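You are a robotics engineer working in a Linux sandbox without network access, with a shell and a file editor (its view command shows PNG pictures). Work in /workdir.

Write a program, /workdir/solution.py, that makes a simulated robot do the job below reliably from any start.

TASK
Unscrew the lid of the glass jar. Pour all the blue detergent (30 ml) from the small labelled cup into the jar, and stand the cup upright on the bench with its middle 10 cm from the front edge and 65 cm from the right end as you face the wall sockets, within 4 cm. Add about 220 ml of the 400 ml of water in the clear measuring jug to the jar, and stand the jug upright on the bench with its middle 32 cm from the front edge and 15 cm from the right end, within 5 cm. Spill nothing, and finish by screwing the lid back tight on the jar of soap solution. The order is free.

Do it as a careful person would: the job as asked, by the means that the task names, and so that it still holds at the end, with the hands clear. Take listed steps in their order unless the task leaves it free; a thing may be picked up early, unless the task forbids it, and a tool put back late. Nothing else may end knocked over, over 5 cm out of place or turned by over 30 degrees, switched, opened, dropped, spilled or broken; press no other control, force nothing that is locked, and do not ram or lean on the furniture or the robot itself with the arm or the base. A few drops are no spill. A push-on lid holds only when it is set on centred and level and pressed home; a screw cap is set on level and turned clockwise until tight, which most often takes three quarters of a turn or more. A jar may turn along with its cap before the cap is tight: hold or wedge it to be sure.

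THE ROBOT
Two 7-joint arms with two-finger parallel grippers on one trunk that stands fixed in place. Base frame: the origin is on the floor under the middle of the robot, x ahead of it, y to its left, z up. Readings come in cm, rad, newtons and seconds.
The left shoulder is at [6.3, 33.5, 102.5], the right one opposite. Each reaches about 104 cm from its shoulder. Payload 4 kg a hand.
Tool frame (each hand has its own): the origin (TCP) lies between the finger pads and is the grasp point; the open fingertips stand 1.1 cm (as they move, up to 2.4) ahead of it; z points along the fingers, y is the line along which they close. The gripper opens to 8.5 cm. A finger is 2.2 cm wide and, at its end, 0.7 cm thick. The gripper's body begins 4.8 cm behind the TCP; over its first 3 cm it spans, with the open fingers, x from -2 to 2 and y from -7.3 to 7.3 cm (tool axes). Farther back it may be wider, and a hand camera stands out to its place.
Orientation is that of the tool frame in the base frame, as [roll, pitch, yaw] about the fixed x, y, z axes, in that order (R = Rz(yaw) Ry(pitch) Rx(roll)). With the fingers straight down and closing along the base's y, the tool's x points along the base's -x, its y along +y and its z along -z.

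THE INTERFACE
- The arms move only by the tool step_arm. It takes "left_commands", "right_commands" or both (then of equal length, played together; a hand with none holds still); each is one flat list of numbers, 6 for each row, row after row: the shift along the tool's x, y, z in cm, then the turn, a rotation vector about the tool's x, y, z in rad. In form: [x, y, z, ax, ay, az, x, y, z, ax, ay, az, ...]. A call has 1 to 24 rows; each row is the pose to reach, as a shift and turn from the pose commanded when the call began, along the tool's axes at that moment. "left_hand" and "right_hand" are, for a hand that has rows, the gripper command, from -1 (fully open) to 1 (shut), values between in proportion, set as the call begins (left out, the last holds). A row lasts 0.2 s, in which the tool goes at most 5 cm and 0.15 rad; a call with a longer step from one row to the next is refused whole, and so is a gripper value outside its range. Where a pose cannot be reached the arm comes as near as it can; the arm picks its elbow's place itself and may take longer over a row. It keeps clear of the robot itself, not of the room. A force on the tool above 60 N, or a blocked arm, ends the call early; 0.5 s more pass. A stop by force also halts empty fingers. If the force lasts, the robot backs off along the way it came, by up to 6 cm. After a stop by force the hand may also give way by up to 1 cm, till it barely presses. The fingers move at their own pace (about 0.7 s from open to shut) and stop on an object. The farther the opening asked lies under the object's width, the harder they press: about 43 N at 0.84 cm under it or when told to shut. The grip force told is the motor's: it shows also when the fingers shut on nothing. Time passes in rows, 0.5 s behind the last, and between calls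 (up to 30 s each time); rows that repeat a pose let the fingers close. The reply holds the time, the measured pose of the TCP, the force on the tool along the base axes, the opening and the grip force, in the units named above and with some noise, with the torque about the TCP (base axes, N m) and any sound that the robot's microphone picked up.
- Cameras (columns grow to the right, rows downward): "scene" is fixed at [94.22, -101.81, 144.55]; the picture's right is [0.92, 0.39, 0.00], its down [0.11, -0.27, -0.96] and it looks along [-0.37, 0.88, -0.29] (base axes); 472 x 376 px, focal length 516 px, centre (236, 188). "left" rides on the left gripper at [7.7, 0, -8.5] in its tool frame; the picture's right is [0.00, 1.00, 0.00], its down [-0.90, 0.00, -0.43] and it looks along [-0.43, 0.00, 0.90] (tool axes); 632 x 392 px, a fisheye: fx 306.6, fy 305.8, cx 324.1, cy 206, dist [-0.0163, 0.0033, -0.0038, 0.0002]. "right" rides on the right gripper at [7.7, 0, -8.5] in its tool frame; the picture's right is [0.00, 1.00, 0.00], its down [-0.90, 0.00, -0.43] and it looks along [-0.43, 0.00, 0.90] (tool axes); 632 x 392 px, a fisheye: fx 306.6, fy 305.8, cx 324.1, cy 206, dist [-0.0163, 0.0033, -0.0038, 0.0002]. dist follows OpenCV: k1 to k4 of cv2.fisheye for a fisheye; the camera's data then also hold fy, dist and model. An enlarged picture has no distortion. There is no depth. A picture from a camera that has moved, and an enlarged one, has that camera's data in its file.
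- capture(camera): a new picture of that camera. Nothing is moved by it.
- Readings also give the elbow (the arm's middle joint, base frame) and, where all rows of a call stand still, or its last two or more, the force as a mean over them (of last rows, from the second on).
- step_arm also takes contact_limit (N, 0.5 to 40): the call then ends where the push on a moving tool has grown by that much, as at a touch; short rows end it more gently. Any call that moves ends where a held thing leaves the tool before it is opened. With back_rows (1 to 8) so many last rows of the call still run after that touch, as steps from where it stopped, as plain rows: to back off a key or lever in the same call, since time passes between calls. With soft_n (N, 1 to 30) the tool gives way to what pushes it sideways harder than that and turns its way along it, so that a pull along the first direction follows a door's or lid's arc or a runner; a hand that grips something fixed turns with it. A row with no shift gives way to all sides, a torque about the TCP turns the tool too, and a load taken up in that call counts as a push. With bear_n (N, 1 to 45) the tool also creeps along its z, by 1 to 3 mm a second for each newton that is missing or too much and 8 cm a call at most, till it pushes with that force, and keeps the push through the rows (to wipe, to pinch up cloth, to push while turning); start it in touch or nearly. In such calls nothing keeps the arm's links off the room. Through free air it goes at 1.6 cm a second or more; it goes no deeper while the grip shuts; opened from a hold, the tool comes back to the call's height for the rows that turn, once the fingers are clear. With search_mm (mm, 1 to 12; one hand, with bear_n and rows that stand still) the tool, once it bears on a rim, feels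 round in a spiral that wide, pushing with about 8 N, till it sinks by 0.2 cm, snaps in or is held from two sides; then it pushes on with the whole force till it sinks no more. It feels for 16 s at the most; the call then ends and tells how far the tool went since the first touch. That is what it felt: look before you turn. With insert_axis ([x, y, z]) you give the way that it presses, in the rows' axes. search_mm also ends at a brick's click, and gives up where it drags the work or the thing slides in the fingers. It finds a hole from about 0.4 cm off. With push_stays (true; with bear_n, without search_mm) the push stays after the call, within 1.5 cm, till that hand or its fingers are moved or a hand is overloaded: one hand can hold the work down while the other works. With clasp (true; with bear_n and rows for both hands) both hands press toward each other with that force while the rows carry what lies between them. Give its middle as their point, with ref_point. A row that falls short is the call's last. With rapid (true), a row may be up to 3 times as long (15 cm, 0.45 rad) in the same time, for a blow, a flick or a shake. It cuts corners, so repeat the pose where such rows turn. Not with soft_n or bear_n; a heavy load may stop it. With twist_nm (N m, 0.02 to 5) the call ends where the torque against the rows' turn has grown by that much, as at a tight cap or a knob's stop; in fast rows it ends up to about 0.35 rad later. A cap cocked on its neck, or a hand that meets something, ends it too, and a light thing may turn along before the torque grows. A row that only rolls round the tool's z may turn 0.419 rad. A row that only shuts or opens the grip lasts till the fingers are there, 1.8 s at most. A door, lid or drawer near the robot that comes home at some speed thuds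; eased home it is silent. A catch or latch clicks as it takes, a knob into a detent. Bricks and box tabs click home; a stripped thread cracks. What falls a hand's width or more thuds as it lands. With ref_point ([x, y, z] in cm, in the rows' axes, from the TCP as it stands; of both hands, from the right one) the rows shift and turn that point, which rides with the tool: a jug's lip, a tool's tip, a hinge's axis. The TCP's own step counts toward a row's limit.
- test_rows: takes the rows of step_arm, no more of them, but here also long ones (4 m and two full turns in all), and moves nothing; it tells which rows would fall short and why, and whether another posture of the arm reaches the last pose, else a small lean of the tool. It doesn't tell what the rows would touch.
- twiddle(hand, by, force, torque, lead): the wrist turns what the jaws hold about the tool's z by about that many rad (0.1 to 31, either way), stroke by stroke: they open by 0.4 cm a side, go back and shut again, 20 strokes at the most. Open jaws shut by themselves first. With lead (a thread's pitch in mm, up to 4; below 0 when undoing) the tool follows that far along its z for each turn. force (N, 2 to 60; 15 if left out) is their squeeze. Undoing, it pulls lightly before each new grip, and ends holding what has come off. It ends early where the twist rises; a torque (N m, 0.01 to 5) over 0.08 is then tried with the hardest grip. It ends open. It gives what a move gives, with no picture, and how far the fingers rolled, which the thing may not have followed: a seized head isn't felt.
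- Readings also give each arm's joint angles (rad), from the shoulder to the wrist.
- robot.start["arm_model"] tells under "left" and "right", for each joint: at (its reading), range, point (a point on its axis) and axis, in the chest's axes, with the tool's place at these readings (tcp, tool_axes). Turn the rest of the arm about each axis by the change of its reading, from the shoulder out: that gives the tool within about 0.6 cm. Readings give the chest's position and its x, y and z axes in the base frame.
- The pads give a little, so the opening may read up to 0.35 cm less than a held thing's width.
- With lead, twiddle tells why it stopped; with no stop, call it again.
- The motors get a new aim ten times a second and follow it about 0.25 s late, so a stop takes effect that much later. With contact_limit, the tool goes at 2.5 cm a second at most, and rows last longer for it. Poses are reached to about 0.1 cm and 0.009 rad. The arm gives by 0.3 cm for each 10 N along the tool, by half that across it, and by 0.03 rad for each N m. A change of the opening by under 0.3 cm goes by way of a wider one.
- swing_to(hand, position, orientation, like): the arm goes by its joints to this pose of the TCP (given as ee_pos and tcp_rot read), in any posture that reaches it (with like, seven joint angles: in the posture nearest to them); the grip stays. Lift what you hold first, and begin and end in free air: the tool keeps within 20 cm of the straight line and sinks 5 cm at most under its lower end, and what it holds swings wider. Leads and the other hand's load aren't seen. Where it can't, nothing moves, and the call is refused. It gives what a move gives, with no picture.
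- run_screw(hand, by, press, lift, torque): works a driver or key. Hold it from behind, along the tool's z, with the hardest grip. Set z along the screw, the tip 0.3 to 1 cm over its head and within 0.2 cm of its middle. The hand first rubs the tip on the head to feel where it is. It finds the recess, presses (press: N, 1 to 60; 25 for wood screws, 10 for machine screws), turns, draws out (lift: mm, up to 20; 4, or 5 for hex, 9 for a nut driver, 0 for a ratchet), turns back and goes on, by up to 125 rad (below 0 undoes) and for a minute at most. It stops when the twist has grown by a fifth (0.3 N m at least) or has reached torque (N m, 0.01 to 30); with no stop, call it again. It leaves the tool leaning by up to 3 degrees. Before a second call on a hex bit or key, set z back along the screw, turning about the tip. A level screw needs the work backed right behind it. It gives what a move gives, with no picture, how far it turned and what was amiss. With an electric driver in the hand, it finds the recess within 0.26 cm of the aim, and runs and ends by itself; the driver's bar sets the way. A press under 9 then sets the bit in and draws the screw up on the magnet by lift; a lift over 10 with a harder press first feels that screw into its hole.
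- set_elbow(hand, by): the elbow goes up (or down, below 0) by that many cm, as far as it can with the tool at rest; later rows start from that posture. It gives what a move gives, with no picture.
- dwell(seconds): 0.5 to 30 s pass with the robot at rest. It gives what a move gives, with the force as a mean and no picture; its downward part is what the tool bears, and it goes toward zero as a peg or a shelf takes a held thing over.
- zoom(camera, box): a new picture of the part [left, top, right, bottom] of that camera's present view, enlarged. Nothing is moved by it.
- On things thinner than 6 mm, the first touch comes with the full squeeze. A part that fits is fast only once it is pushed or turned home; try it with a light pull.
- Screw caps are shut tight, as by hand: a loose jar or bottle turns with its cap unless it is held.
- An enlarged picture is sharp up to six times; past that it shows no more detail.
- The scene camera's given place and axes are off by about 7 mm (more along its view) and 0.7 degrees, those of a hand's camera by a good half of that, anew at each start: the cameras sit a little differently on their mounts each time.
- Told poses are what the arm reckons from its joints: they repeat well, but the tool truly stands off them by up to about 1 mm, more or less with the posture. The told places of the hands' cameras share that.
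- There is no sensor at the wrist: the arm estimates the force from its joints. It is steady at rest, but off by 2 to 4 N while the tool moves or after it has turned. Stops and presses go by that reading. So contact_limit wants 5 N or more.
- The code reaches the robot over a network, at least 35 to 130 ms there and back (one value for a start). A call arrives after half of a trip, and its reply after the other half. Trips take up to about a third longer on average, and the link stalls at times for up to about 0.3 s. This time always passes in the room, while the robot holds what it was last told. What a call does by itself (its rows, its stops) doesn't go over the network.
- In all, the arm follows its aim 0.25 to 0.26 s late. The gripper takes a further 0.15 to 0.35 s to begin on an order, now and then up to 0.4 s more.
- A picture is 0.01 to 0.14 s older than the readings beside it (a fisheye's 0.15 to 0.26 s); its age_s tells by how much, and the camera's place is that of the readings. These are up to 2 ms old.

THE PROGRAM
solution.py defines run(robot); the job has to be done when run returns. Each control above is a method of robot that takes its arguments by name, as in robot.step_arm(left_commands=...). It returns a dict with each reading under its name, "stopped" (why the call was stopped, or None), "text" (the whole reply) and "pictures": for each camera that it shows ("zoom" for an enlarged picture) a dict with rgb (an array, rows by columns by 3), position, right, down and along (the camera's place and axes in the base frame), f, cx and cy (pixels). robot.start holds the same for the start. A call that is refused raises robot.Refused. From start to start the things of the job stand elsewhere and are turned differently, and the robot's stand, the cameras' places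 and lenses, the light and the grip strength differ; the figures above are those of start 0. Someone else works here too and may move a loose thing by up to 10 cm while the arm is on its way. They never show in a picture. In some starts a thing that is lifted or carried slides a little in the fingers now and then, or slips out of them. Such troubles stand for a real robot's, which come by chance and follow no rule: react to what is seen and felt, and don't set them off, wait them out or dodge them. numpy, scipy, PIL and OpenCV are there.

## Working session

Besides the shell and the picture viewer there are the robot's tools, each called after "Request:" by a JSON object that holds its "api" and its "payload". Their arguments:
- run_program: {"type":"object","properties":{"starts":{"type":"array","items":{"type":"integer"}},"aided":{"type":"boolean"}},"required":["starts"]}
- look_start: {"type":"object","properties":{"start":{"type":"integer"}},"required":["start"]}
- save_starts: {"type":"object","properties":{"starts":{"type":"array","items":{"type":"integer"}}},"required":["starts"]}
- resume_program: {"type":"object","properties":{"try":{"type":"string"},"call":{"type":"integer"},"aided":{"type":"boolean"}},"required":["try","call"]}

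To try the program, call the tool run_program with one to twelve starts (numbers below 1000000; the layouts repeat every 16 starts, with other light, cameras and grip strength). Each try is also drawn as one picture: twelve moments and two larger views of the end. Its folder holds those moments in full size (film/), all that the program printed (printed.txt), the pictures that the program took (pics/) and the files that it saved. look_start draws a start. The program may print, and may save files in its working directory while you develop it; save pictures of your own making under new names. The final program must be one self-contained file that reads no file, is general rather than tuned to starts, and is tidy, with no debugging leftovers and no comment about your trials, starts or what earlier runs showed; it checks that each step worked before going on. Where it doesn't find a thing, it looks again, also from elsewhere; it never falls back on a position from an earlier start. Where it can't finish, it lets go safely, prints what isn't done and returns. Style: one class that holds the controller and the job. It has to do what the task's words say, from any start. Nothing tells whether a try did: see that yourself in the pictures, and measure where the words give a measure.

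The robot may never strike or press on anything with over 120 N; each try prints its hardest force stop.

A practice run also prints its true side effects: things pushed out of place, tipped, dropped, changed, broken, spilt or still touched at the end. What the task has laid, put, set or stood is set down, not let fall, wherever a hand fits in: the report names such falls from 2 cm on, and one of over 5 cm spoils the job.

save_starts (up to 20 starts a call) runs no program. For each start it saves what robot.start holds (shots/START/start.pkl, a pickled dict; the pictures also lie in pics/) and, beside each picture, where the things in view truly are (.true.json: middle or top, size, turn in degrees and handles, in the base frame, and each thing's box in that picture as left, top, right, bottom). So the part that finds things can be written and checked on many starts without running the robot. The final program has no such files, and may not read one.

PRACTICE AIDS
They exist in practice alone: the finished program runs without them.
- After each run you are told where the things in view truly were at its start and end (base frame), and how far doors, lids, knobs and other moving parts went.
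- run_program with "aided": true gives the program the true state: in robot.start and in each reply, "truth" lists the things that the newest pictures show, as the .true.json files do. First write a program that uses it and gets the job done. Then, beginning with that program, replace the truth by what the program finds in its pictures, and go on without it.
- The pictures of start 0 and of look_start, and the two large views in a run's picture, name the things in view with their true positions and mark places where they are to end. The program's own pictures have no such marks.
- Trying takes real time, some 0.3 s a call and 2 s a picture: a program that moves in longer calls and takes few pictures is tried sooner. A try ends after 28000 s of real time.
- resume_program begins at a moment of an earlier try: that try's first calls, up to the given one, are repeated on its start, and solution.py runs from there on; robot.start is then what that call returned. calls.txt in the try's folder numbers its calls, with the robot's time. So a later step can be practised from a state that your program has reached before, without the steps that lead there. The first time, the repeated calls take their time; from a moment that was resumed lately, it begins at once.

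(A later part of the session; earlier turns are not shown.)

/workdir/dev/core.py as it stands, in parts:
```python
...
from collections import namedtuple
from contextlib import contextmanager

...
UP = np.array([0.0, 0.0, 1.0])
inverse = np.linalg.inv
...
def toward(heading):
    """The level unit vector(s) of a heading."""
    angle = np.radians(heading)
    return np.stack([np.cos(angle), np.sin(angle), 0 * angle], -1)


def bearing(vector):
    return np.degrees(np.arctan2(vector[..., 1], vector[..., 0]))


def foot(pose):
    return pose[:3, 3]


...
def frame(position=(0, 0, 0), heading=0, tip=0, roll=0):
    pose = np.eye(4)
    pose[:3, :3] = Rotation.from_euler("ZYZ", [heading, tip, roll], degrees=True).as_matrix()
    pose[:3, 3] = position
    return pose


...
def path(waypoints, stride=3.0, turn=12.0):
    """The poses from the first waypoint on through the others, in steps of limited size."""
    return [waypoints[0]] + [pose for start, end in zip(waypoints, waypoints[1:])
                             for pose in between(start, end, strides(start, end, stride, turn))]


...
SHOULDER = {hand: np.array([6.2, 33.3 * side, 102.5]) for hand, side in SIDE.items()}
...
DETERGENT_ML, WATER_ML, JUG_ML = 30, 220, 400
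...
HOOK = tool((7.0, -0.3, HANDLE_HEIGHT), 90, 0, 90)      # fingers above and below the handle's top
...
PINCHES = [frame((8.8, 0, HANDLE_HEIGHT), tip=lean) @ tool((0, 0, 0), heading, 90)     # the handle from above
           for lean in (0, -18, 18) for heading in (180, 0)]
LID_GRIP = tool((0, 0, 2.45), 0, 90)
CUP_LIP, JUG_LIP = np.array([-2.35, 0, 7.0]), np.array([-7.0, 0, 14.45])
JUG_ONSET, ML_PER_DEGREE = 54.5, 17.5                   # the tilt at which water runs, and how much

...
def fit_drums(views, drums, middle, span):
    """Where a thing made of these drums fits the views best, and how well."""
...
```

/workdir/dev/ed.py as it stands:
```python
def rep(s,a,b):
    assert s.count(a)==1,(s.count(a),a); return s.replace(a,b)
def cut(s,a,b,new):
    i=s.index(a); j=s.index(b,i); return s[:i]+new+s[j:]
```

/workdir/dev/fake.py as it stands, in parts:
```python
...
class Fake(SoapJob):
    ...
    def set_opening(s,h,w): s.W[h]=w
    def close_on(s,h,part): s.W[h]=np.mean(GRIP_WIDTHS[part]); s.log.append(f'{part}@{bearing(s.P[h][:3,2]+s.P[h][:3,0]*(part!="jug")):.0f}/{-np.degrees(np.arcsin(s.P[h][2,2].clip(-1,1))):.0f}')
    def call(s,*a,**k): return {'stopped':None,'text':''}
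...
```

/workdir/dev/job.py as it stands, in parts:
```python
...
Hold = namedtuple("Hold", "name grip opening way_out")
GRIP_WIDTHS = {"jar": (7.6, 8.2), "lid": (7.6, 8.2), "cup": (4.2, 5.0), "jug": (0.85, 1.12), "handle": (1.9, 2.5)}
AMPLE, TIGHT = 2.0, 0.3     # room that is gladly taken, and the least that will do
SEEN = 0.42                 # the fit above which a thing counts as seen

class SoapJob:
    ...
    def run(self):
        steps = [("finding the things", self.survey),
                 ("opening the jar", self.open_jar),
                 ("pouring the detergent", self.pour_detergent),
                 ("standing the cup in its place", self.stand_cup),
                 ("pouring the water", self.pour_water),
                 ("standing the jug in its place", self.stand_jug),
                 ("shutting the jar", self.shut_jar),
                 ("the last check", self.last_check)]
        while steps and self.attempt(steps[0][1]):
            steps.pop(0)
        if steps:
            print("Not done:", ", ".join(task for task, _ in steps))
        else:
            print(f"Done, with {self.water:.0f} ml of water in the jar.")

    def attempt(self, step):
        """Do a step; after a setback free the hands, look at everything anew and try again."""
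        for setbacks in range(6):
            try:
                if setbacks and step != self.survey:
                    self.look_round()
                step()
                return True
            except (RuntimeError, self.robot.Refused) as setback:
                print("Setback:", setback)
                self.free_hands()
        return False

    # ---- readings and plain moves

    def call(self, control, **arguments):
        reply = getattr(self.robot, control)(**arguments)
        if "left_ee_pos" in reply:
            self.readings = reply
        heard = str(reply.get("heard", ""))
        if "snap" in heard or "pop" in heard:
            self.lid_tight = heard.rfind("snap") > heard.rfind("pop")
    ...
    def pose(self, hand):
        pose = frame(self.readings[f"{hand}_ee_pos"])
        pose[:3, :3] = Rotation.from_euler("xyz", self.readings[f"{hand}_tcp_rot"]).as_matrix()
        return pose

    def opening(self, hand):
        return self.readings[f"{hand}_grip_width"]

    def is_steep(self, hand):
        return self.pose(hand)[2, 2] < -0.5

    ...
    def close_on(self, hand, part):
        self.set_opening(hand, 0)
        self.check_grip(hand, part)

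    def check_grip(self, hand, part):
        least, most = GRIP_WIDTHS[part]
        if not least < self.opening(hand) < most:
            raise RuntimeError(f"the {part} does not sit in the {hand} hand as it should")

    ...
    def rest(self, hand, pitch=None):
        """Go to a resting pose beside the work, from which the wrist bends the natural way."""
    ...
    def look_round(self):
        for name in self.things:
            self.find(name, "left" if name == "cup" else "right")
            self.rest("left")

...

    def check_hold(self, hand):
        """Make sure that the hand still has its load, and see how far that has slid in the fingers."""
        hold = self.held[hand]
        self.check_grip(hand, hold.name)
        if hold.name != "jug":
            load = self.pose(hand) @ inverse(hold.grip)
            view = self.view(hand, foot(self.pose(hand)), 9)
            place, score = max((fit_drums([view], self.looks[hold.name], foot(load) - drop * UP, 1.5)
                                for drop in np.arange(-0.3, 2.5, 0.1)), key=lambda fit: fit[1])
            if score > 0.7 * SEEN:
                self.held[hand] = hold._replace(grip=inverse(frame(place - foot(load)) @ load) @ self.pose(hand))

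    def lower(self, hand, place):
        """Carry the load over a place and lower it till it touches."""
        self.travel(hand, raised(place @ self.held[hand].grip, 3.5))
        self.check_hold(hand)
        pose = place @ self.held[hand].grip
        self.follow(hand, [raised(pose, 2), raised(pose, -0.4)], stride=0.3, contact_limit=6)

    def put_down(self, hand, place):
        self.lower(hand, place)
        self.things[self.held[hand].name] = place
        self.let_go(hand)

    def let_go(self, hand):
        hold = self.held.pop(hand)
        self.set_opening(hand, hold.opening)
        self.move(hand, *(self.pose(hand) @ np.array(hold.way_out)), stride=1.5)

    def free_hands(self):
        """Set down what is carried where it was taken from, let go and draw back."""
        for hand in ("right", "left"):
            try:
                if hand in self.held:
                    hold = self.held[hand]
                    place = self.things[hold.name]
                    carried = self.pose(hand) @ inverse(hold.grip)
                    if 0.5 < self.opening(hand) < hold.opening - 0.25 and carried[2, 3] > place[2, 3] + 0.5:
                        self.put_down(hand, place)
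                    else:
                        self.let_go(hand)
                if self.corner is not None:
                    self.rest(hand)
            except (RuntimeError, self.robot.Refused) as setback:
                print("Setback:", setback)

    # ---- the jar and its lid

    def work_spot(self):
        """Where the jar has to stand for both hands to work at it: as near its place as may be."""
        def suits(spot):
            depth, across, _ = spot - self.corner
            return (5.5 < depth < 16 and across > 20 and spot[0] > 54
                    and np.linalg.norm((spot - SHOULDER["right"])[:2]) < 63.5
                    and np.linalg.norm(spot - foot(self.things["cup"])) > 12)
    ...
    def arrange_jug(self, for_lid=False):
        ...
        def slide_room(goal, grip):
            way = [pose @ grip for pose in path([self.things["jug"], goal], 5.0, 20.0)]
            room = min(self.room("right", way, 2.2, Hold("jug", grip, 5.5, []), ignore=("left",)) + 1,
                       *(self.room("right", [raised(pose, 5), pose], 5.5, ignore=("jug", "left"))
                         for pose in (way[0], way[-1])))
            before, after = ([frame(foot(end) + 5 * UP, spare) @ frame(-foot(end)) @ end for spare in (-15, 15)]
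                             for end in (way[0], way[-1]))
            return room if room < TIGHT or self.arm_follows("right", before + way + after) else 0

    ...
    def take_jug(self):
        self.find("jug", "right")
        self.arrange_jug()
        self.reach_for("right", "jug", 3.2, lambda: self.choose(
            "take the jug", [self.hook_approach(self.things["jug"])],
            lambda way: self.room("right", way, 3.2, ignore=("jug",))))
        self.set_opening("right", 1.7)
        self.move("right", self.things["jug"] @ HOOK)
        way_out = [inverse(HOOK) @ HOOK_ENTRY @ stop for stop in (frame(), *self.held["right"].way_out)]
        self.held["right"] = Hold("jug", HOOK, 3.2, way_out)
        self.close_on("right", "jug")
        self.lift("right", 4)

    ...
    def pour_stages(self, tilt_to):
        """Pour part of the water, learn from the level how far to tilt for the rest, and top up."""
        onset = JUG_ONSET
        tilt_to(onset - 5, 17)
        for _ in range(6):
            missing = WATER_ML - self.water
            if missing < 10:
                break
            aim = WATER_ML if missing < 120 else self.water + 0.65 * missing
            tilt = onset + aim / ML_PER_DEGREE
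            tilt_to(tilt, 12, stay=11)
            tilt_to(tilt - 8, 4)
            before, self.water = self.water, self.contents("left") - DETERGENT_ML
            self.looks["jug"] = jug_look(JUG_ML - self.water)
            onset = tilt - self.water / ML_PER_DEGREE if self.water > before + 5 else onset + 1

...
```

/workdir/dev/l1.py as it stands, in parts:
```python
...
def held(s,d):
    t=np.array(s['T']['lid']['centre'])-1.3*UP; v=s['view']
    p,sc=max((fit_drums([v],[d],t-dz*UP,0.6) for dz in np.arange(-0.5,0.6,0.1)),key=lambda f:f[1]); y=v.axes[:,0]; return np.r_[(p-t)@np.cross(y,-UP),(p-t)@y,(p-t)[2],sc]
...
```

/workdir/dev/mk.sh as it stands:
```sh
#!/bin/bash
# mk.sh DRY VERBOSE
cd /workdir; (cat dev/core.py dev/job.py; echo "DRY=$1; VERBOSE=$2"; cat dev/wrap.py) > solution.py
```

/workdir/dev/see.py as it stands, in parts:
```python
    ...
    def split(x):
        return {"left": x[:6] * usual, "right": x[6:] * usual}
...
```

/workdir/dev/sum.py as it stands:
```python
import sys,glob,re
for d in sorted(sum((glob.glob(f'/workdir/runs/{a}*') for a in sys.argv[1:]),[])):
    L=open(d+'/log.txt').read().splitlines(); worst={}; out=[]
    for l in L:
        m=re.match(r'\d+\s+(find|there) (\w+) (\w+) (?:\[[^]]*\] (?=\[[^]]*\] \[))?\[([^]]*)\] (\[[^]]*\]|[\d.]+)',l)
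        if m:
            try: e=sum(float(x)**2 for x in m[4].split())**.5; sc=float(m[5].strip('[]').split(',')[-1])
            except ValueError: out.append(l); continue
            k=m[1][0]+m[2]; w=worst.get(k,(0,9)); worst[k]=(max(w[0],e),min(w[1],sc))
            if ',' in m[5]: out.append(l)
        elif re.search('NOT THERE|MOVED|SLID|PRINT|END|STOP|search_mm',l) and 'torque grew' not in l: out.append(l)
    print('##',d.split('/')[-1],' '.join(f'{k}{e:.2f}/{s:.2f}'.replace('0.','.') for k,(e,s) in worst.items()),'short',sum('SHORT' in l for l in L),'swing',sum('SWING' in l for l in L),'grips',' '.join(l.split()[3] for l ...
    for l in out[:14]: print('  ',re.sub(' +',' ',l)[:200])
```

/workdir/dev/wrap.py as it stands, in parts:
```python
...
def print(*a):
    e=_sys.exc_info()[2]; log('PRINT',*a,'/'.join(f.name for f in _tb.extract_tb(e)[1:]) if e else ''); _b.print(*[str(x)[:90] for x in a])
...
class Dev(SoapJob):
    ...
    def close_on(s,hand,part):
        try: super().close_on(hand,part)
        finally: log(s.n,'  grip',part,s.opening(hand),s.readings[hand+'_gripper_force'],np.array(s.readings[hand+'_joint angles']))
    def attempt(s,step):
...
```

View /workdir/dev/m.png

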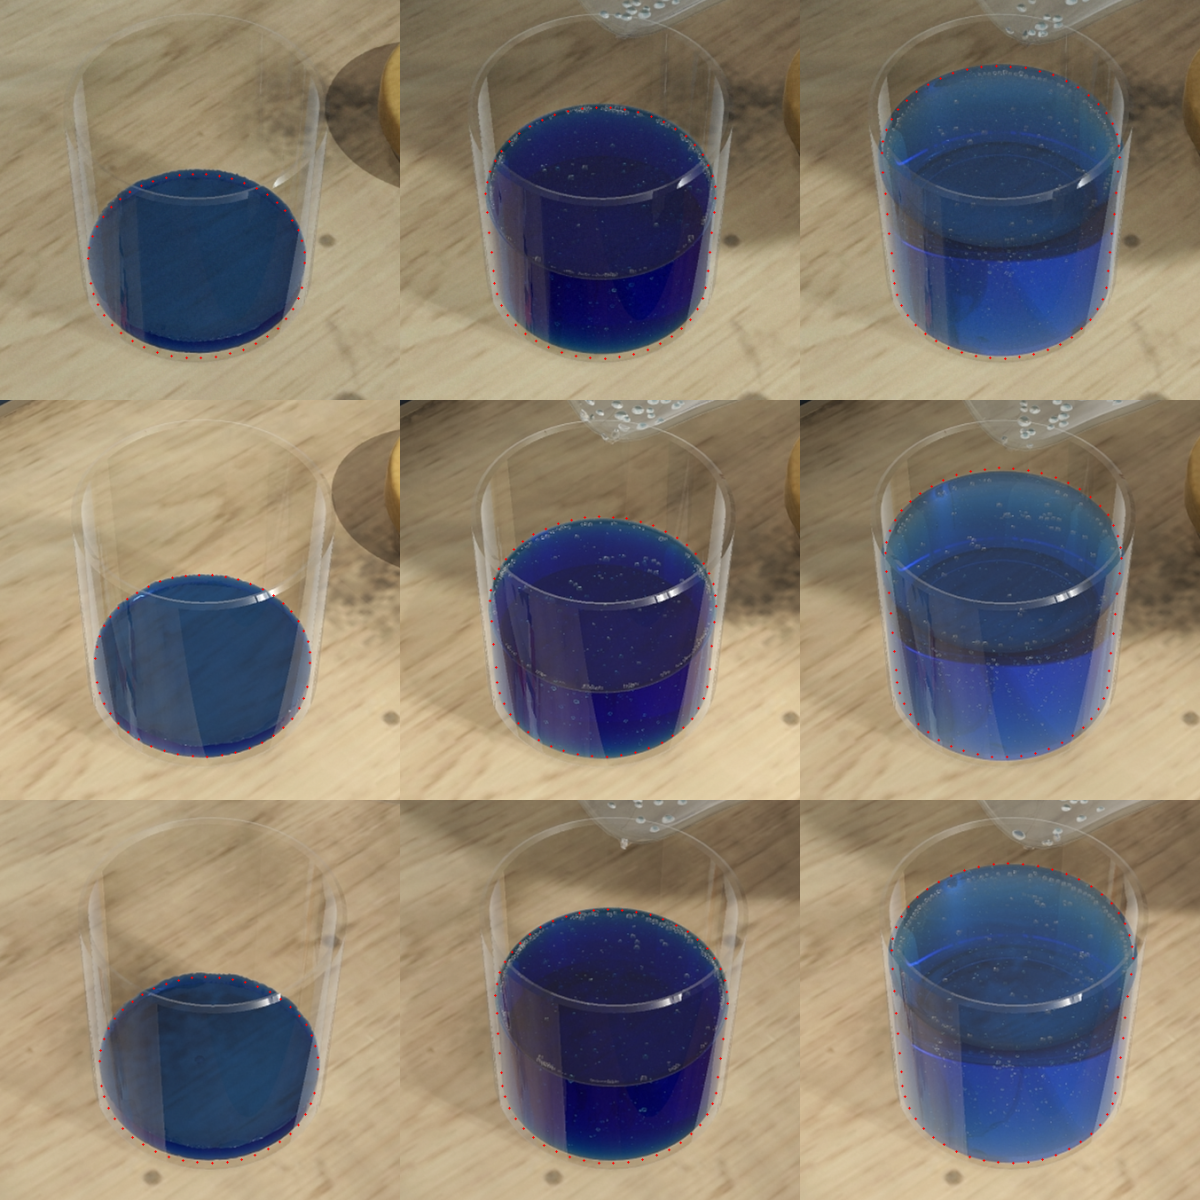

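```bash
cd /workdir/dev; cp job.py job_v2.py; cp core.py core_v2.py; cat > t2.py <<'E'
from ed import *
c=open('core.py').read(); s=open('job.py').read()
c=rep(c,"JUG_ONSET, ML_PER_DEGREE = 54.5, 17.5 ","JUG_ONSET, ML_PER_DEGREE = 55.7, 20.5 ")
s=rep(s,'''GRIP_WIDTHS = {"jar": (7.6, 8.2), "lid": (7.6, 8.2), "cup": (4.2, 5.0), "jug": (0.85, 1.12), "handle": (1.9, 2.5)}
''','''GRIP_WIDTHS = {"jar": (7.6, 8.2), "lid": (7.6, 8.2), "cup": (4.2, 5.0),
               "handle": (1.9, 2.5), "handle's top": (0.85, 1.14), "jug": (0.85, 1.35)}
''')
s=rep(s,'''        if steps:
            print("Not done:"''','''        if steps:
            with suppress(RuntimeError, self.robot.Refused):
                self.free_hands()
            print("Not done:"''')
c=rep(c,"from contextlib import contextmanager","from contextlib import contextmanager, suppress")
s=cut(s,'''                if setbacks and step != self.survey:''','''    # ---- readings''','''                if setbacks and self.things:
                    self.free_hands()
                    self.look_round()
                step()
                return True
            except (RuntimeError, self.robot.Refused) as setback:
                print("Setback:", setback)
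        return False

''')
s=cut(s,'''    def check_hold(self, hand):''','''    def lower(''','''    def check_hold(self, hand):
        """Make sure that the hand still has its load, and see how far that has slid in the fingers."""
        hold = self.held[hand]
        if not self.has_load(hand):
            raise RuntimeError(f"the {hold.name} has slipped out of the {hand} hand")
        if hold.name == "jug":
            sag = np.interp(self.opening(hand), (1.07, 1.17), (0, 6))       # a sagging jug prises the fingers apart
            self.held[hand] = hold._replace(grip=frame(foot(HOOK), tip=sag) @ frame(-foot(HOOK)) @ HOOK)
            return
        load = self.pose(hand) @ inverse(hold.grip)
        view = self.view(hand, foot(self.pose(hand)), 9)
        place, score = max((fit_drums([view], self.looks[hold.name], foot(load) - drop * UP, 1.5)
                            for drop in np.arange(-0.3, 2.5, 0.1)), key=lambda fit: fit[1])
        if score > 0.7 * SEEN:
            self.held[hand] = hold._replace(grip=inverse(frame(place - foot(load)) @ load) @ self.pose(hand))

''')
s=rep(s,'''    def is_steep(self, hand):''','''    def has_load(self, hand):
        return self.opening(hand) > 0.5 and self.readings[f"{hand}_gripper_force"] > 5

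    def is_steep(self, hand):''')
s=cut(s,'''        for hand in ("right", "left"):
            try:''','''    # ---- the jar and its lid''','''        for hand in ("right", "left"):
            if hand in self.held:
                place = self.things[self.held[hand].name]
                carried = self.pose(hand) @ inverse(self.held[hand].grip)
                if self.has_load(hand) and carried[2, 3] > place[2, 3] + 0.5:
                    self.put_down(hand, place)
                else:
                    self.let_go(hand)
            if self.things:
                self.rest(hand)

''')
s=rep(s,'''            way = [pose @ grip for pose in path([self.things["jug"], goal], 5.0, 20.0)]
''','''            way = [pose @ grip for pose in path([self.things["jug"], goal], 5.0, 20.0)]
            if any(pose[:3, 0] @ toward(bearing(SHOULDER["right"] - foot(pose)) - 10) > 0.85 for pose in way):
                return 0        # the wrist cannot turn the camera past the arm
''')
s=rep(s,'''        self.check_hold(hand)
        hold = self.held[hand]
        if not self.arm''','''        self.check_grip(hand, hold.name)
        self.check_hold(hand)
        hold = self.held[hand]
        if not self.arm''')
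s=cut(s,'''            aim = WATER_ML if missing < 120''','''            tilt = onset''','''            aim = WATER_ML if missing < 65 else self.water + 0.55 * missing
''')
open('core.py','w').write(c); open('job.py','w').write(s)
E
python3 t2.py; python3 fake.py | cut -c1-330; grep -h "grip handle" ../runs/0{19,20,21,22,23}*/log.txt | cut -c1-100 | head -30
```

```text
0 1s handle@14/90 >jug[ 8. 10.]-40 jar@-10/10 lid@-50/90 >lid[18. 20.]-80 >jar[13. 32.]-50 cup@-50/15 (pour 70 2.5) >cup[10. 65.]-50 jug@50/-0 (pour -65 5.4) >jug[32. 15.]-80 jar@-10/10 lid@-80/90 >lid[-45.  33.]0 >jar[13. 32.]-10 
1 1s handle@-10/90 >jug[8. 8.]-65 jar@-20/10 lid@-60/90 >lid[18. 18.]-80 >jar[11. 28.]-60 cup@-50/15 (pour 80 4.5) >cup[10. 65.]-50 jug@25/-0 (pour -65 5.8) >jug[32. 15.]-80 jar@-20/10 lid@-60/90 >lid[-50.  43.]0 >jar[11. 28.]-20 
2 1s handle@-27/72 >jug[ 8. 10.]-65 jar@-20/10 lid@-60/90 >lid[14. 24.]0 >jar[ 8. 36.]-60 cup@-40/15 (pour 60 2.3) >cup[10. 65.]-50 jug@25/-0 (pour -65 8.6) >jug[32. 15.]-80 jar@-20/10 lid@0/90 >lid[-55.  43.]0 >jar[12. 37.]-20 
3 1s handle@105/90 >jug[10. 14.]-65 jar@-20/10 lid@-60/90 >lid[19. 25.]0 >jar[12. 36.]-60 cup@-50/15 (pour 60 2.5) >cup[10. 65.]-50 jug@25/-0 (pour -65 6.1) >jug[32. 15.]-80 jar@-20/10 lid@-80/90 >lid[-50.  43.]0 >jar[12. 36.]-20 
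4 1s handle@-27/72 >jug[8. 8.]-65 jar@-20/10 lid@-60/90 >lid[18. 18.]-80 >jar[14. 30.]-60 cup@-40/15 (pour 80 3.7) >cup[10. 65.]-50 jug@25/-0 (pour -65 6.8) >jug[32. 15.]-80 jar@-20/10 lid@-60/90 >lid[-50.  43.]0 >jar[14. 30.]-20 
5 3s handle@82/72 >jug[20. 10.]-115 jar@-20/10 lid@-60/90 >lid[ 6. 16.]-80 >jar[ 6. 30.]-60 cup@-40/15 (pour 60 3.3) >cup[10. 65.]-50 jug@-25/-0 (pour -65 7.7) >jug[32. 15.]-80 jar@-20/10 lid@-40/90 >lid[-55.  33.]0 >jar[10. 31.]-20 
6 3s handle@67/90 >jug[ 8. 14.]-40 jar@-10/10 lid@-50/90 >lid[18. 24.]0 >jar[ 9. 34.]-50 cup@-50/15 (pour 70 3.0) >cup[10. 65.]-50 jug@50/-0 (pour -65 6.9) >jug[32. 15.]-80 jar@-10/10 lid@20/90 >lid[-50.  33.]0 >jar[12. 36.]-10 
7 2s handle@92/90 >jug[8. 8.]-65 jar@-20/10 lid@-60/90 >lid[14. 20.]0 >jar[ 8. 32.]-60 cup@-40/15 (pour 60 2.7) >cup[10. 65.]-50 jug@25/-0 (pour -65 8.5) >jug[32. 15.]-80 jar@-20/10 lid@0/90 >lid[-55.  38.]0 >jar[14. 35.]-20 
8 1s handle@31/72 >jug[14. 14.]-65 jar@-20/10 lid@-60/90 >lid[18. 28.]80 >jar[10. 38.]-60 cup@-50/15 (pour 70 2.5) >cup[10. 65.]-50 jug@25/-0 (pour -65 7.3) >jug[32. 15.]-80 jar@-20/10 lid@-20/90 >lid[-50.  38.]0 >jar[12. 38.]-20 
9 1s handle@8/90 >jug[10.  8.]-65 jar@-20/10 lid@-60/90 >lid[19. 20.]0 >jar[12. 30.]-60 cup@-40/15 (pour 80 4.0) >cup[10. 65.]-50 jug@25/-0 (pour -65 6.3) >jug[32. 15.]-80 jar@-20/10 lid@-80/90 >lid[-50.  43.]0 >jar[12. 30.]-20 
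10 2s handle@-3/90 >jug[8. 8.]-40 jar@-10/10 lid@-50/90 >lid[ 8. 22.]-40 >jar[ 8. 36.]-50 cup@-40/15 (pour 70 3.5) >cup[10. 65.]-50 jug@50/-0 (pour -65 6.6) >jug[32. 15.]-80 jar@-10/10 lid@-20/90 >lid[-50.  33.]0 >jar[13. 39.]-10 
11 1s handle@-53/90 >jug[11. 11.]-65 jar@-20/10 lid@-60/90 >lid[12. 26.]-40 >jar[13. 39.]-60 cup@10/15 (pour 60 3.3) >cup[10. 65.]-50 jug@25/-0 (pour -65 4.1) >jug[32. 15.]-80 jar@-20/10 lid@-40/90 >lid[-45.  43.]0 >jar[13. 39.]-20 
12 2s handle@19/90 >jug[16.  8.]-65 jar@-10/10 lid@-50/90 >lid[13. 24.]-40 >jar[14. 37.]-50 cup@-50/15 (pour 70 2.5) >cup[10. 65.]-50 jug@25/-0 (pour -65 4.1) >jug[32. 15.]-80 jar@-10/10 lid@-40/90 >lid[-45.  38.]0 >jar[14. 37.]-10 
13 1s handle@113/72 >jug[20. 10.]-65 jar@-20/10 lid@-60/90 >lid[ 6. 16.]-80 >jar[10. 29.]-60 cup@-50/15 (pour 70 2.0) >cup[10. 65.]-50 jug@25/-0 (pour -65 2.1) >jug[32. 15.]-80 jar@-20/10 lid@-60/90 >lid[-45.  33.]0 >jar[10. 29.]-20 
14 1s handle@101/90 >jug[8. 8.]-65 jar@-20/10 lid@-60/90 >lid[18. 18.]0 >jar[12. 29.]-60 cup@-50/15 (pour 80 5.1) >cup[10. 65.]-50 jug@25/-0 (pour -60 3.6) >jug[32. 15.]-80 jar@-20/10 lid@-60/90 >lid[-45.  43.]0 >jar[12. 29.]-20 
15 1s handle@7/90 >jug[8. 8.]-65 jar@-20/10 lid@-60/90 >lid[14. 20.]0 >jar[ 8. 32.]-60 cup@-40/15 (pour 60 2.7) >cup[10. 65.]-50 jug@25/-0 (pour -65 8.5) >jug[32. 15.]-80 jar@-20/10 lid@0/90 >lid[-55.  38.]0 >jar[12. 32.]-20 
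40   grip handle 2.52 29.9 [ 0.58  0.4   0.66  1.61 -0.46  0.73  1.85]
40   grip handle 2.24 25.3 [ 0.84  0.82  1.33  1.19 -0.94  1.45 -2.3 ]
40   grip handle 2.21 36.4 [ 0.67  0.64  1.06  1.28 -0.55  1.52  0.45]
40   grip handle 2.2 38.5 [ 0.91  0.3   0.79  1.63 -0.22  1.31  0.16]
47   grip handle 2.2 29.8 [ 0.39  0.77  0.69  0.85 -0.46  1.64  1.7 ]
52   grip handle 2.21 24.6 [ 0.83  0.79  1.31  1.26 -1.01  1.41 -2.24]
56   grip handle 2.2 38.7 [ 0.76  0.55  0.78  1.33 -0.3   1.71  0.26]
43   grip handle 2.2 28.6 [ 0.63  0.68  1.27  1.34 -0.65  1.56  0.39]
46   grip handle 2.21 32.5 [ 0.02  0.68 -0.3   1.    0.41  1.26  2.35]
44   grip handle 2.21 30.8 [ 0.3   0.61  0.62  1.13 -0.34  1.49  2.07]
142   grip handle 2.2 30.9 [ 0.24  0.62  0.55  1.14 -0.24  1.14  2.92]
52   grip handle 2.21 25.2 [ 0.83  0.8   1.32  1.25 -1.01  1.43 -2.23]
111   grip handle 2.21 25.2 [-0.13  0.47 -0.1   1.29  0.04  1.38  1.14]
233   grip handle 2.21 25.0 [-0.35  0.76 -0.72  0.93  0.47  1.59  1.75]
52   grip handle 2.2 38.7 [ 0.92  0.29  0.81  1.64 -0.22  1.3   0.16]
45   grip handle 2.2 30.9 [ 0.27  0.64  0.62  1.14 -0.29  1.16  2.95]
49   grip handle 2.16 28.9 [ 0.29  0.77  0.8   0.96 -0.84  1.64  1.75]
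52   grip handle 2.2 27.9 [ 0.56  0.76  0.84  0.94 -0.53  1.62  1.26]
44   grip handle 2.21 35.9 [ 2.41 -0.7   1.95  1.31  0.65  1.53 -0.25]
47   grip handle 2.2 41.9 [ 0.7   0.59  1.03  1.34 -0.5   1.49  0.25]
42   grip handle 2.21 27.5 [ 0.95  0.73  1.52  1.48 -0.73  1.61 -0.41]
49   grip handle 2.21 25.3 [ 0.83  0.79  1.31  1.25 -1.    1.41 -2.24]
108   grip handle 2.21 25.3 [-0.13  0.46 -0.1   1.31  0.04  1.38  1.15]
290   grip handle 2.21 25.0 [ 0.13  0.67  0.42  0.99 -0.26  1.54  2.18]
65   grip handle 2.21 31.4 [ 0.69  0.52  0.89  1.38 -0.4   1.44  0.52]
50   grip handle 2.21 39.3 [ 0.57  0.66  0.69  1.13 -0.12  1.36  1.98]
44   grip handle 2.2 44.3 [-0.31  0.55 -0.23  1.17  0.12  1.43  1.88]
```

```bash
cd /workdir/dev; cat > t2.py <<'E'
from ed import *
c=open('core.py').read(); s=open('job.py').read()
c=rep(c,"for heading in (180, 0)]","for heading in (0, 180)]")
s=rep(s,'''self.close_on("right", "jug")''','''self.close_on("right", "handle's top")''')
s=rep(s,"- 10) > 0.85 for","- 10) > 0.7 for")
open('core.py','w').write(c); open('job.py','w').write(s)
f=open('fake.py').read(); f=f.replace('(part!="jug")','("top" not in part)'); open('fake.py','w').write(f)
f=open('wrap.py').read(); f=f.replace("'  grip',part,","'  grip',part.split()[-1],"); open('wrap.py','w').write(f)
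E
python3 t2.py; python3 fake.py | cut -c1-60; ./mk.sh 0 0
```

```text
0 2s handle@14/72 >jug[20. 10.]-65 jar@-10/10 lid@-50/90 >li
1 3s handle@-10/72 >jug[22.  8.]-115 jar@-20/10 lid@-60/90 >
2 1s handle@-27/72 >jug[ 8. 10.]-65 jar@-20/10 lid@-60/90 >l
3 1s handle@-75/90 >jug[10. 14.]-65 jar@-20/10 lid@-60/90 >l
4 1s handle@-27/72 >jug[8. 8.]-65 jar@-20/10 lid@-60/90 >lid
5 3s handle@-98/72 >jug[20. 10.]-115 jar@-20/10 lid@-60/90 >
6 3s handle@-113/90 >jug[ 8. 14.]-40 jar@-10/10 lid@-50/90 >
7 2s handle@-88/90 >jug[8. 8.]-65 jar@-20/10 lid@-60/90 >lid
8 1s handle@31/72 >jug[14. 14.]-65 jar@-20/10 lid@-60/90 >li
9 2s handle@8/90 >jug[ 8. 10.]-65 jar@-20/10 lid@-60/90 >lid
10 3s handle@-3/90 >jug[16.  8.]-115 jar@-10/10 lid@-50/90 >
11 1s handle@-53/90 >jug[11. 11.]-65 jar@-20/10 lid@-60/90 >
12 2s handle@19/90 >jug[16.  8.]-65 jar@-10/10 lid@-50/90 >l
13 1s handle@-67/72 >jug[20. 10.]-65 jar@-20/10 lid@-60/90 >
14 1s handle@-79/90 >jug[8. 8.]-65 jar@-20/10 lid@-60/90 >li
15 1s handle@7/90 >jug[8. 8.]-65 jar@-20/10 lid@-60/90 >lid[
```

```bash
cd /workdir/dev; sed -i 's/- 10) > 0.7 for/- 10) > 0.8 for/' job.py; python3 fake.py | cut -c1-40 | tr '\n' ';'; ./mk.sh 0 0
```

```text
0 2s handle@14/72 >jug[ 8. 10.]-40 jar@-;1 1s handle@-10/90 >jug[8. 8.]-65 jar@-2;2 1s handle@-27/72 >jug[ 8. 10.]-65 jar@;3 1s handle@-75/90 >jug[10. 14.]-65 jar@;4 1s handle@-27/72 >jug[8. 8.]-65 jar@-2;5 3s handle@-98/72 >jug[20. 10.]-115 jar;6 3s handle@-113/90 >jug[ 8. 14.]-40 jar;7 2s handle@-88/90 >jug[8. 8.]-65 jar@-2;8 1s handle@31/72 >jug[14. 14.]-65 jar@-;9 1s handle@8/90 >jug[10.  8.]-65 jar@-2;10 3s handle@-3/90 >jug[ 8. 14.]-40 jar@;11 1s handle@-53/90 >jug[11. 11.]-65 jar;12 2s handle@19/90 >jug[16.  8.]-65 jar@;13 1s handle@-67/72 >jug[20. 10.]-65 jar;14 1s handle@-79/90 >jug[8.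 8.]-65 jar@-;15 1s handle@7/90 >jug[8. 8.]-65 jar@-20;
```

Request:
{"api": "run_program", "payload": {"starts": [142,152,147,157], "aided": true}}

```text
start 142: the program ran to its end; ended at 428 s after 282 calls; force stops 0; side effects: none; picture: runs/024_start142/film.png
truly, at the start (base frame, cm): coin jar middle [57.1, -13.9, 94.2], turned -99.0 degrees; detergent cup middle [58.4, 9.0, 93.5], turned 96.0 degrees; measuring jug middle [56.3, -35.1, 97.2], turned -79.0 degrees; lid middle [57.1, -13.9, 98.7], turned -99.0 degrees; spray bottle trigger middle [68.3, 14.5, 112.5], turned to -0.0 degrees (shut 0.0, open 20.0); spray bottle middle [72.0, 14.5, 103.5], turned 0.0 degrees
truly, at the end (base frame, cm): coin jar middle [57.2, -13.7, 94.2], turned -98.0 degrees; detergent cup middle [54.5, 21.9, 93.5], turned 96.0 degrees; measuring jug middle [76.9, -29.3, 97.2], turned -78.0 degrees; spray bottle trigger middle [68.3, 14.5, 112.5], turned to -0.0 degrees (shut 0.0, open 20.0); sponge middle [57.1, 45.0, 91.6]; lid middle [57.2, -13.7, 98.7], turned -98.0 degrees; test stand run key middle [71.7, 33.1, 94.3], slid to -0.0 (shut 0.0, open 0.3); test stand speed knob middle [71.2, 26.5, 93.9], turned to 0.0 degrees (shut 0.0, open 270.0); test flywheel middle [80.0, 34.0, 100.0], turned to -0.0 degrees (shut 0.0, open 360.0); spray bottle middle [72.0, 14.5, 103.5], turned 0.0 degrees; kitchen scale tare button middle [53.4, 60.5, 91.9], slid to -0.0 (shut 0.0, open 0.2); motor test stand middle [80.0, 34.0, 94.2], turned -90.0 degrees; kitchen scale middle [62.0, 66.0, 90.9], turned -90.0 degrees; bath start key middle [73.2, -7.5, 94.6], slid to -0.0 (shut 0.0, open 0.3)
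truly, parts that move: spray bottle trigger turns from 0 (shut) to 20 (open) degrees: -0 at the start, -0 to -0 on the way, -0 at the end; test stand speed knob turns from 0 (shut) to 270 (open) degrees: 0 at the start, 0 to 0 on the way, 0 at the end; test stand run key slides from 0 (shut) to 3 (open) mm: -0 at the start, -0 to -0 on the way, -0 at the end; bath start key slides from 0 (shut) to 3 (open) mm: -0 at the start, -0 to -0 on the way, -0 at the end; test flywheel turns from 0 (shut) to 360 (open) degrees: -0 at the start, -0 to -0 on the way, -0 at the end; right side bench drawer slides from 0 (shut) to 415 (open) mm: 0 at the start, 0 to 0 on the way, 0 at the end; kitchen scale tare button slides from 0 (shut) to 2 (open) mm: -0 at the start, -0 to -0 on the way, -0 at the end
Done, with 223 ml of water in the jar.

start 152: the program ran to its end; ended at 112 s after 88 calls; force stops 0; side effects: coin jar is still touched; coin jar/cap is still touched; picture: runs/024_start152/film.png
truly, at the start (base frame, cm): coin jar middle [61.5, 0.0, 94.2], turned -123.0 degrees; detergent cup middle [59.5, 16.9, 93.5], turned -99.0 degrees; measuring jug middle [58.9, -20.1, 97.2], turned 31.0 degrees; lid middle [61.5, 0.0, 98.7], turned -123.0 degrees; spray bottle trigger middle [73.3, 19.5, 112.5], turned to -0.0 degrees (shut 0.0, open 20.0)
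truly, at the end (base frame, cm): coin jar middle [59.8, -0.4, 94.2], turned -122.0 degrees; detergent cup middle [59.5, 16.9, 93.5], turned -99.0 degrees; measuring jug middle [59.0, -22.2, 97.2], turned -39.0 degrees; lid middle [59.7, -0.7, 103.7], turned -60.0 degrees; bath start key middle [78.2, -2.5, 94.6], slid to -0.0 (shut 0.0, open 0.3); right side bench drawer middle [69.4, 4.1, 77.8], slid to 0.0 (shut 0.0, open 41.5); bath lid middle [85.0, 3.0, 105.0], turned -90.0 degrees; spray bottle trigger middle [73.3, 19.5, 112.5], turned to -0.0 degrees (shut 0.0, open 20.0); ultrasonic bath middle [85.0, 3.0, 96.8], turned -90.0 degrees; spray bottle middle [77.0, 19.5, 103.5], turned 0.0 degrees; test stand speed knob middle [76.2, 31.5, 93.9], turned to 0.0 degrees (shut 0.0, open 270.0)
truly, parts that move: spray bottle trigger turns from 0 (shut) to 20 (open) degrees: -0 at the start, -0 to -0 on the way, -0 at the end; test stand speed knob turns from 0 (shut) to 270 (open) degrees: 0 at the start, 0 to 0 on the way, 0 at the end; bath start key slides from 0 (shut) to 3 (open) mm: -0 at the start, -0 to -0 on the way, -0 at the end; test stand run key slides from 0 (shut) to 3 (open) mm: -0 at the start, -0 to -0 on the way, -0 at the end; test flywheel turns from 0 (shut) to 360 (open) degrees: -0 at the start, -0 to -0 on the way, -0 at the end; right side bench drawer slides from 0 (shut) to 415 (open) mm: 0 at the start, 0 to 0 on the way, 0 at the end; kitchen scale tare button slides from 0 (shut) to 2 (open) mm: -0 at the start, -0 to -0 on the way, -0 at the end
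Setback: the right hand finds no free way
Setback: the right hand finds no free way
Setback: the right hand finds no free way
Setback: the right hand finds no free way
Setback: the right hand finds no free way
Setback: the right hand finds no free way
Not done: opening the jar, pouring the detergent, standing the cup in its place, pouring the water,

start 147: the program ran to its end; ended at 394 s after 264 calls; force stops 0; side effects: none; picture: runs/024_start147/film.png
truly, at the start (base frame, cm): coin jar middle [62.1, -7.0, 94.2], turned -90.0 degrees; detergent cup middle [61.8, 13.1, 93.5], turned 47.0 degrees; measuring jug middle [58.4, -26.1, 97.2], turned -75.0 degrees; lid middle [62.1, -7.0, 98.7], turned -90.0 degrees; spray bottle trigger middle [73.3, 14.5, 112.5], turned to -0.0 degrees (shut 0.0, open 20.0)
truly, at the end (base frame, cm): coin jar middle [62.2, -6.9, 94.2], turned -90.0 degrees; detergent cup middle [60.1, 22.6, 93.5], turned 50.0 degrees; measuring jug middle [81.5, -29.1, 97.2], turned -78.0 degrees; spray bottle trigger middle [73.3, 14.5, 112.5], turned to -0.0 degrees (shut 0.0, open 20.0); sponge middle [62.1, 45.0, 91.6]; test stand run key middle [76.7, 33.1, 94.3], slid to -0.0 (shut 0.0, open 0.3); test stand speed knob middle [76.2, 26.5, 93.9], turned to 0.0 degrees (shut 0.0, open 270.0); lid middle [62.2, -6.9, 98.7], turned -156.0 degrees; test flywheel middle [85.0, 34.0, 100.0], turned to -0.0 degrees (shut 0.0, open 360.0); kitchen scale tare button middle [58.4, 60.5, 91.9], slid to -0.0 (shut 0.0, open 0.2); spray bottle middle [77.0, 14.5, 103.5], turned 0.0 degrees; motor test stand middle [85.0, 34.0, 94.2], turned -90.0 degrees; kitchen scale middle [67.0, 66.0, 90.9], turned -90.0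 degrees
truly, parts that move: spray bottle trigger turns from 0 (shut) to 20 (open) degrees: -0 at the start, -0 to -0 on the way, -0 at the end; test stand speed knob turns from 0 (shut) to 270 (open) degrees: 0 at the start, 0 to 0 on the way, 0 at the end; test stand run key slides from 0 (shut) to 3 (open) mm: -0 at the start, -0 to -0 on the way, -0 at the end; bath start key slides from 0 (shut) to 3 (open) mm: -0 at the start, -0 to -0 on the way, -0 at the end; test flywheel turns from 0 (shut) to 360 (open) degrees: -0 at the start, -0 to -0 on the way, -0 at the end; right side bench drawer slides from 0 (shut) to 415 (open) mm: 0 at the start, 0 to 0 on the way, 0 at the end; kitchen scale tare button slides from 0 (shut) to 2 (open) mm: -0 at the start, -0 to -0 on the way, -0 at the end
Done, with 213 ml of water in the jar.

start 157: the program ran to its end; ended at 607 s after 400 calls; force stops 0; side effects: none; picture: runs/024_start157/film.png
truly, at the start (base frame, cm): coin jar middle [55.5, -4.0, 94.2], turned 146.0 degrees; detergent cup middle [58.3, 23.2, 93.5], turned 79.0 degrees; measuring jug middle [60.3, -22.3, 97.2], turned -67.0 degrees; lid middle [55.5, -4.0, 98.7], turned 146.0 degrees; spray bottle trigger middle [68.3, 24.5, 112.5], turned to -0.0 degrees (shut 0.0, open 20.0); spray bottle middle [72.0, 24.5, 103.5], turned 0.0 degrees
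truly, at the end (base frame, cm): coin jar middle [55.4, -3.7, 94.2], turned 159.0 degrees; detergent cup middle [54.7, 32.1, 93.5], turned 79.0 degrees; measuring jug middle [76.9, -19.4, 97.2], turned -81.0 degrees; spray bottle trigger middle [68.3, 24.5, 112.5], turned to -0.0 degrees (shut 0.0, open 20.0); spray bottle middle [72.0, 24.5, 103.5], turned 0.0 degrees; test stand speed knob middle [71.2, 36.5, 93.9], turned to 0.0 degrees (shut 0.0, open 270.0); test flywheel middle [80.0, 44.0, 100.0], turned to -0.0 degrees (shut 0.0, open 360.0); sponge middle [57.1, 55.0, 91.6]; motor test stand middle [80.0, 44.0, 94.2], turned -90.0 degrees; lid middle [55.4, -3.7, 98.7], turned 119.0 degrees; bath lid middle [80.0, 8.0, 105.0], turned -90.0 degrees
truly, parts that move: spray bottle trigger turns from 0 (shut) to 20 (open) degrees: -0 at the start, -0 to -0 on the way, -0 at the end; test stand speed knob turns from 0 (shut) to 270 (open) degrees: 0 at the start, 0 to 0 on the way, 0 at the end; bath start key slides from 0 (shut) to 3 (open) mm: -0 at the start, -0 to -0 on the way, -0 at the end; test stand run key slides from 0 (shut) to 3 (open) mm: -0 at the start, -0 to -0 on the way, -0 at the end; test flywheel turns from 0 (shut) to 360 (open) degrees: -0 at the start, -0 to -0 on the way, -0 at the end; right side bench drawer slides from 0 (shut) to 415 (open) mm: 0 at the start, 0 to 0 on the way, 0 at the end; kitchen scale tare button slides from 0 (shut) to 2 (open) mm: -0 at the start, -0 to -0 on the way, -0 at the end
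Setback: the lid is not tight
Done, with 218 ml of water in the jar.
```

```bash
cd /workdir; python3 dev/sum.py 024; cut -c1-260 runs/024_start152/log.txt | sed -n 4,26p; grep -n "STEP shut_jar" -A32 runs/024_start157/log.txt | cut -c1-200; grep -h "  tilt 6" runs/024*/log.txt | cut -c1-60
```

```text
## 024_start142 fcup.16/.76 fjug.26/.68 fjar.41/.70 tjug.48/.47 tjar.62/.59 tcup.05/.76 tlid.17/.83 short 0 swing 1 grips 2.2 7.8 7.92 4.68 1.08 7.8 7.84 lev [1.18 0.73] [1.24 0.68] [3.6  0.61] [5.18 0.56] [6.46 0.55]
   179 SLID jug [-5.57 6.04 0.31] tilt 61 w 1.04 pour_water/pour_stages
   185 SLID jug [-5.66 6.03 0.53] tilt 56 w 1.04 pour_water/pour_stages/contents/view
   191 SLID jug [-5.57 6.06 0.32] tilt 3 w 1.04 pour_water/over_jar
   216 NOT THERE jar left [-0.78 0.32] 0.57
   249 SLID lid [-0.02 -0.01 1.57] tilt 0 w 7.84 shut_jar/screw_on/lower/travel
   PRINT Done, with 223 ml of water in the jar. 
   END 428.0 1467 [ 44.5 -43. 90. ] True
## 024_start147 fcup.09/.78 fjug.20/.80 fjar.22/.57 tjug.20/.45 tjar.19/.60 tcup.12/.78 tlid.12/.83 short 0 swing 0 grips 2.21 7.97 7.94 4.64 1.02 7.97 8.0 lev [1.18 0.73] [1.2  0.71] [3.8  0.63] [5.42 0.56] [6.24 0.49]
   81 SLID lid [0.07 0.05 1.62] tilt 1 w 7.84 open_jar/unscrew/lift
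   185 SLID jug [-5.62 6.1 -0.21] tilt 66 w 1.02 pour_water/pour_stages
   189 SLID jug [-5.67 6.1 -0.68] tilt 3 w 1.02 pour_water/over_jar
   PRINT Done, with 213 ml of water in the jar. 
   END 394.1 1346 [ 50.25 -42.5 90. ] True
## 024_start152 fcup.03/.74 fjug.35/.75 fjar.23/.84 tjug.46/.52 tjar.19/.63 short 0 swing 0 grips 2.18 7.81 7.96 lev 
   PRINT Setback: the right hand finds no free way open_jar/unscrew/put_down/lower/travel
   PRINT Setback: the right hand finds no free way free_hands/put_down/lower/travel
   PRINT Setback: the right hand finds no free way free_hands/put_down/lower/travel
   PRINT Setback: the right hand finds no free way free_hands/put_down/lower/travel
   PRINT Setback: the right hand finds no free way free_hands/put_down/lower/travel
   PRINT Setback: the right hand finds no free way free_hands/put_down/lower/travel
   PRINT Not done: opening the jar, pouring the detergent, standing the cup in its place, pouring the water, standing the jug in its place, shutting the jar, the last check 
   END 112.0 307 [ 49.75 -38.25 90. ] False
## 024_start157 fcup.08/.76 fjug.11/.74 fjar.95/.54 tjug.62/.59 tjar.44/.44 tcup.09/.78 tlid.21/.81 short 0 swing 1 grips 2.2 7.96 7.96 4.6 1.03 7.88 7.83 7.81 8.03 8.01 7.88 lev [1.32 0.73] [1.22 0.72] [3.86 0.56] [5.76 0.57] [6.34 0.55]
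   85 SLID jar [-0.69 -0.01 -0.1 ] tilt 0 w 7.88 open_jar/unscrew
   85 SLID lid [-0.51 0.08 1.2 ] tilt 0 w 7.88 open_jar/unscrew
   132 SLID cup [-0.55 -0.02 -0.34] tilt 5 w 4.55 stand_cup/stand/put_down/lower/travel
   173 NOT THERE jug right [-0.11 -0.72] 0.44
   201 SLID jug [-5.53 5.84 0.26] tilt 51 w 1.03 pour_water/pour_stages
   PRINT Setback: the lid is not tight shut_jar
   329 MOVED lid [53.1, -16.9, 92.0] 132.0 -> [52.9, -17.2, 91.3] 131.0 0 shut_jar/unscrew/put_down/let_go/set_opening L [55.37, -3.67, 94.82] R [53.04, -16.99, 92.68]
   376 SLID lid [ 3.83 0.02 -0.56] tilt 0 w 8.01 shut_jar/press_home
   PRINT Done, with 218 ml of water in the jar. 
   END 607.1 1993 [ 44.75 -33. 90. ] True
30   find jar right [61.53 -0.23] [ 0.03 -0.23] [0.84] 
30 STEP open_jar t 40.1 real 112
48   there jug right [-0.12 -0.44] 0.52
50    inhand jug [-8.65 -0.13  3.43] tilt 0 w 2.18 open_jar/arrange_jug/close_on/set_opening
50   grip handle 2.18 30.7 [ 0.63  0.61  0.77  1.25 -0.61  1.2   0.69]
58   find jug right [ 57.84 -21.56] [-0.07 -0.24] [0.75] (array([-39.5 ,   0.48]), -39.0)
66   there jar left [-0.02 -0.06] 0.79
69   there jar left [-0.1  -0.02] 0.63
71    inhand jar [-0.57  0.01  0.16] tilt 0 w 7.81 open_jar/unscrew/hold_jar/close_on/set_opening
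71    inhand lid [ 3.86 -0.01 -0.61] tilt 0 w 7.81 open_jar/unscrew/hold_jar/close_on/set_opening
71   grip jar 7.81 30.9 [ 0.23  0.97 -0.66  2.17 -0.34 -1.46  0.55]
76   find jar right [59.84 -0.6 ] [-0.06 -0.2 ] [0.84] 
83   there jar right [ 0.03 -0.19] 0.82
85    heard pop open_jar/unscrew/close_on/set_opening
85    inhand lid [-0.24  0.01  1.17] tilt 0 w 7.96 open_jar/unscrew/close_on/set_opening
85   grip lid 7.96 30.4 [ 0.86  0.98  1.16  0.73 -0.89  1.77 -1.24]
86    heard snap open_jar/unscrew
87    heard pop open_jar/unscrew
PRINT Setback: the right hand finds no free way open_jar/unscrew/put_down/lower/travel
PRINT Setback: the right hand finds no free way free_hands/put_down/lower/travel
PRINT Setback: the right hand finds no free way free_hands/put_down/lower/travel
PRINT Setback: the right hand finds no free way free_hands/put_down/lower/travel
PRINT Setback: the right hand finds no free way free_hands/put_down/lower/travel
62:227 STEP shut_jar t 347.2 real 1220
63-236   there jar left [-0.39  0.12] 0.73
64-239   there jar left [-0.09  0.1 ] 0.58
65-241    inhand jar [-0.63 -0.01  0.16] tilt 0 w 7.88 shut_jar/hold_jar/close_on/set_opening
66-241   grip jar 7.88 42.8 [ 0.46  0.95 -0.62  2.22 -0.53 -1.58  0.47]
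67-245   there jar right [0.42 0.07] 0.74
68-252   there lid right [ 0.2  -0.05] 0.83
69-254    inhand lid [-0.23  0.02  1.16] tilt 0 w 7.83 shut_jar/take_lid/close_on/set_opening
70-254   grip lid 7.83 42.7 [ 0.79  0.56  0.68  1.63 -0.38  1.1  -1.05]
71-260   hold lid seen [-0.19 -0.13 -0.08] err [ 0.07  0.03 -0.1 ] tilt 0 0.85
72-266    inhand lid [ 4.52 -0.39 -0.56] tilt 14 w 7.88 shut_jar/screw_on/let_go/set_opening
73-PRINT Setback: the lid is not tight shut_jar
74-284   find cup left [54.71 32.02] [ 0.01 -0.08] [0.83] 
75-290   find jug right [ 76.67 -17.94] [-0.01  0.08] [0.74] (array([-80.5 ,   0.48]), -81.0)
76-294   find jar right [56.01 -3.4 ] [0.81 0.5 ] [0.56] 
77-302   there jar left [0.44 0.03] 0.51
78-305   there jar left [0.2  0.27] 0.44
79-307    inhand jar [-0.59  0.03  0.15] tilt 0 w 7.81 shut_jar/unscrew/hold_jar/close_on/set_opening
80-307    inhand lid [ 4.46 -0.37 -0.55] tilt 14 w 7.81 shut_jar/unscrew/hold_jar/close_on/set_opening
81-307   grip jar 7.81 42.6 [ 0.45  0.95 -0.63  2.22 -0.52 -1.58  0.48]
82-311   find jar right [55.87 -3.46] [0.47 0.24] [0.54] 
83-318   there jar right [0.18 0.27] 0.57
84-320    inhand lid [ 0.01 -0.1   0.67] tilt 13 w 8.03 shut_jar/unscrew/close_on/set_opening
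85-320   grip lid 8.03 42.1 [ 0.87  0.75  0.77  1.04 -0.5   1.52 -1.28]
86-327   hold lid seen [ 0.2  -0.01  0.21] err [ 0.2  -0.04 -0.29] tilt 14 0.53
87-329    MOVED lid [53.1, -16.9, 92.0] 132.0 -> [52.9, -17.2, 91.3] 131.0 0 shut_jar/unscrew/put_down/let_go/set_opening L [55.37, -3.67, 94.82] R [53.04, -16.99, 92.68]
88-341   there jar left [-0.39  0.06] 0.75
89-344   there jar left [-0.09  0.06] 0.57
90-346    inhand jar [-0.59  0.03  0.21] tilt 0 w 8.01 shut_jar/hold_jar/close_on/set_opening
91-346   grip jar 8.01 42.6 [ 0.64  0.93 -0.54  2.11 -0.81 -1.58  0.43]
92-350   there jar right [0.38 0.11] 0.75
93-357   there lid right [ 0.12 -0.17] 0.81
94-359    inhand lid [-0.25 -0.01  1.17] tilt 0 w 7.88 shut_jar/take_lid/close_on/set_opening
179   tilt 61.6 water 1 1.04 [0.3, -1.2, -6.7] 61
183   tilt 64.8 water 101 1.04 [0.9, -1.6, -5.6] 63
187   tilt 67.3 water 168 1.04 [-0.8, -1.4, -4.8] 66
177   tilt 61.6 water -1 1.02 [-0.9, -0.8, -4.1] 61
181   tilt 64.5 water 110 1.02 [-0.7, -0.7, -3.9] 64
185   tilt 66.6 water 178 1.02 [0.1, -0.8, -5.5] 66
202   tilt 61.6 water 0 1.03 [1.1, -2.4, -7.4] 62
206   tilt 64.5 water 112 1.03 [-0.8, -1.2, -7.0] 65
210   tilt 65.8 water 193 1.03 [0.0, -1.6, -5.4] 65
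```

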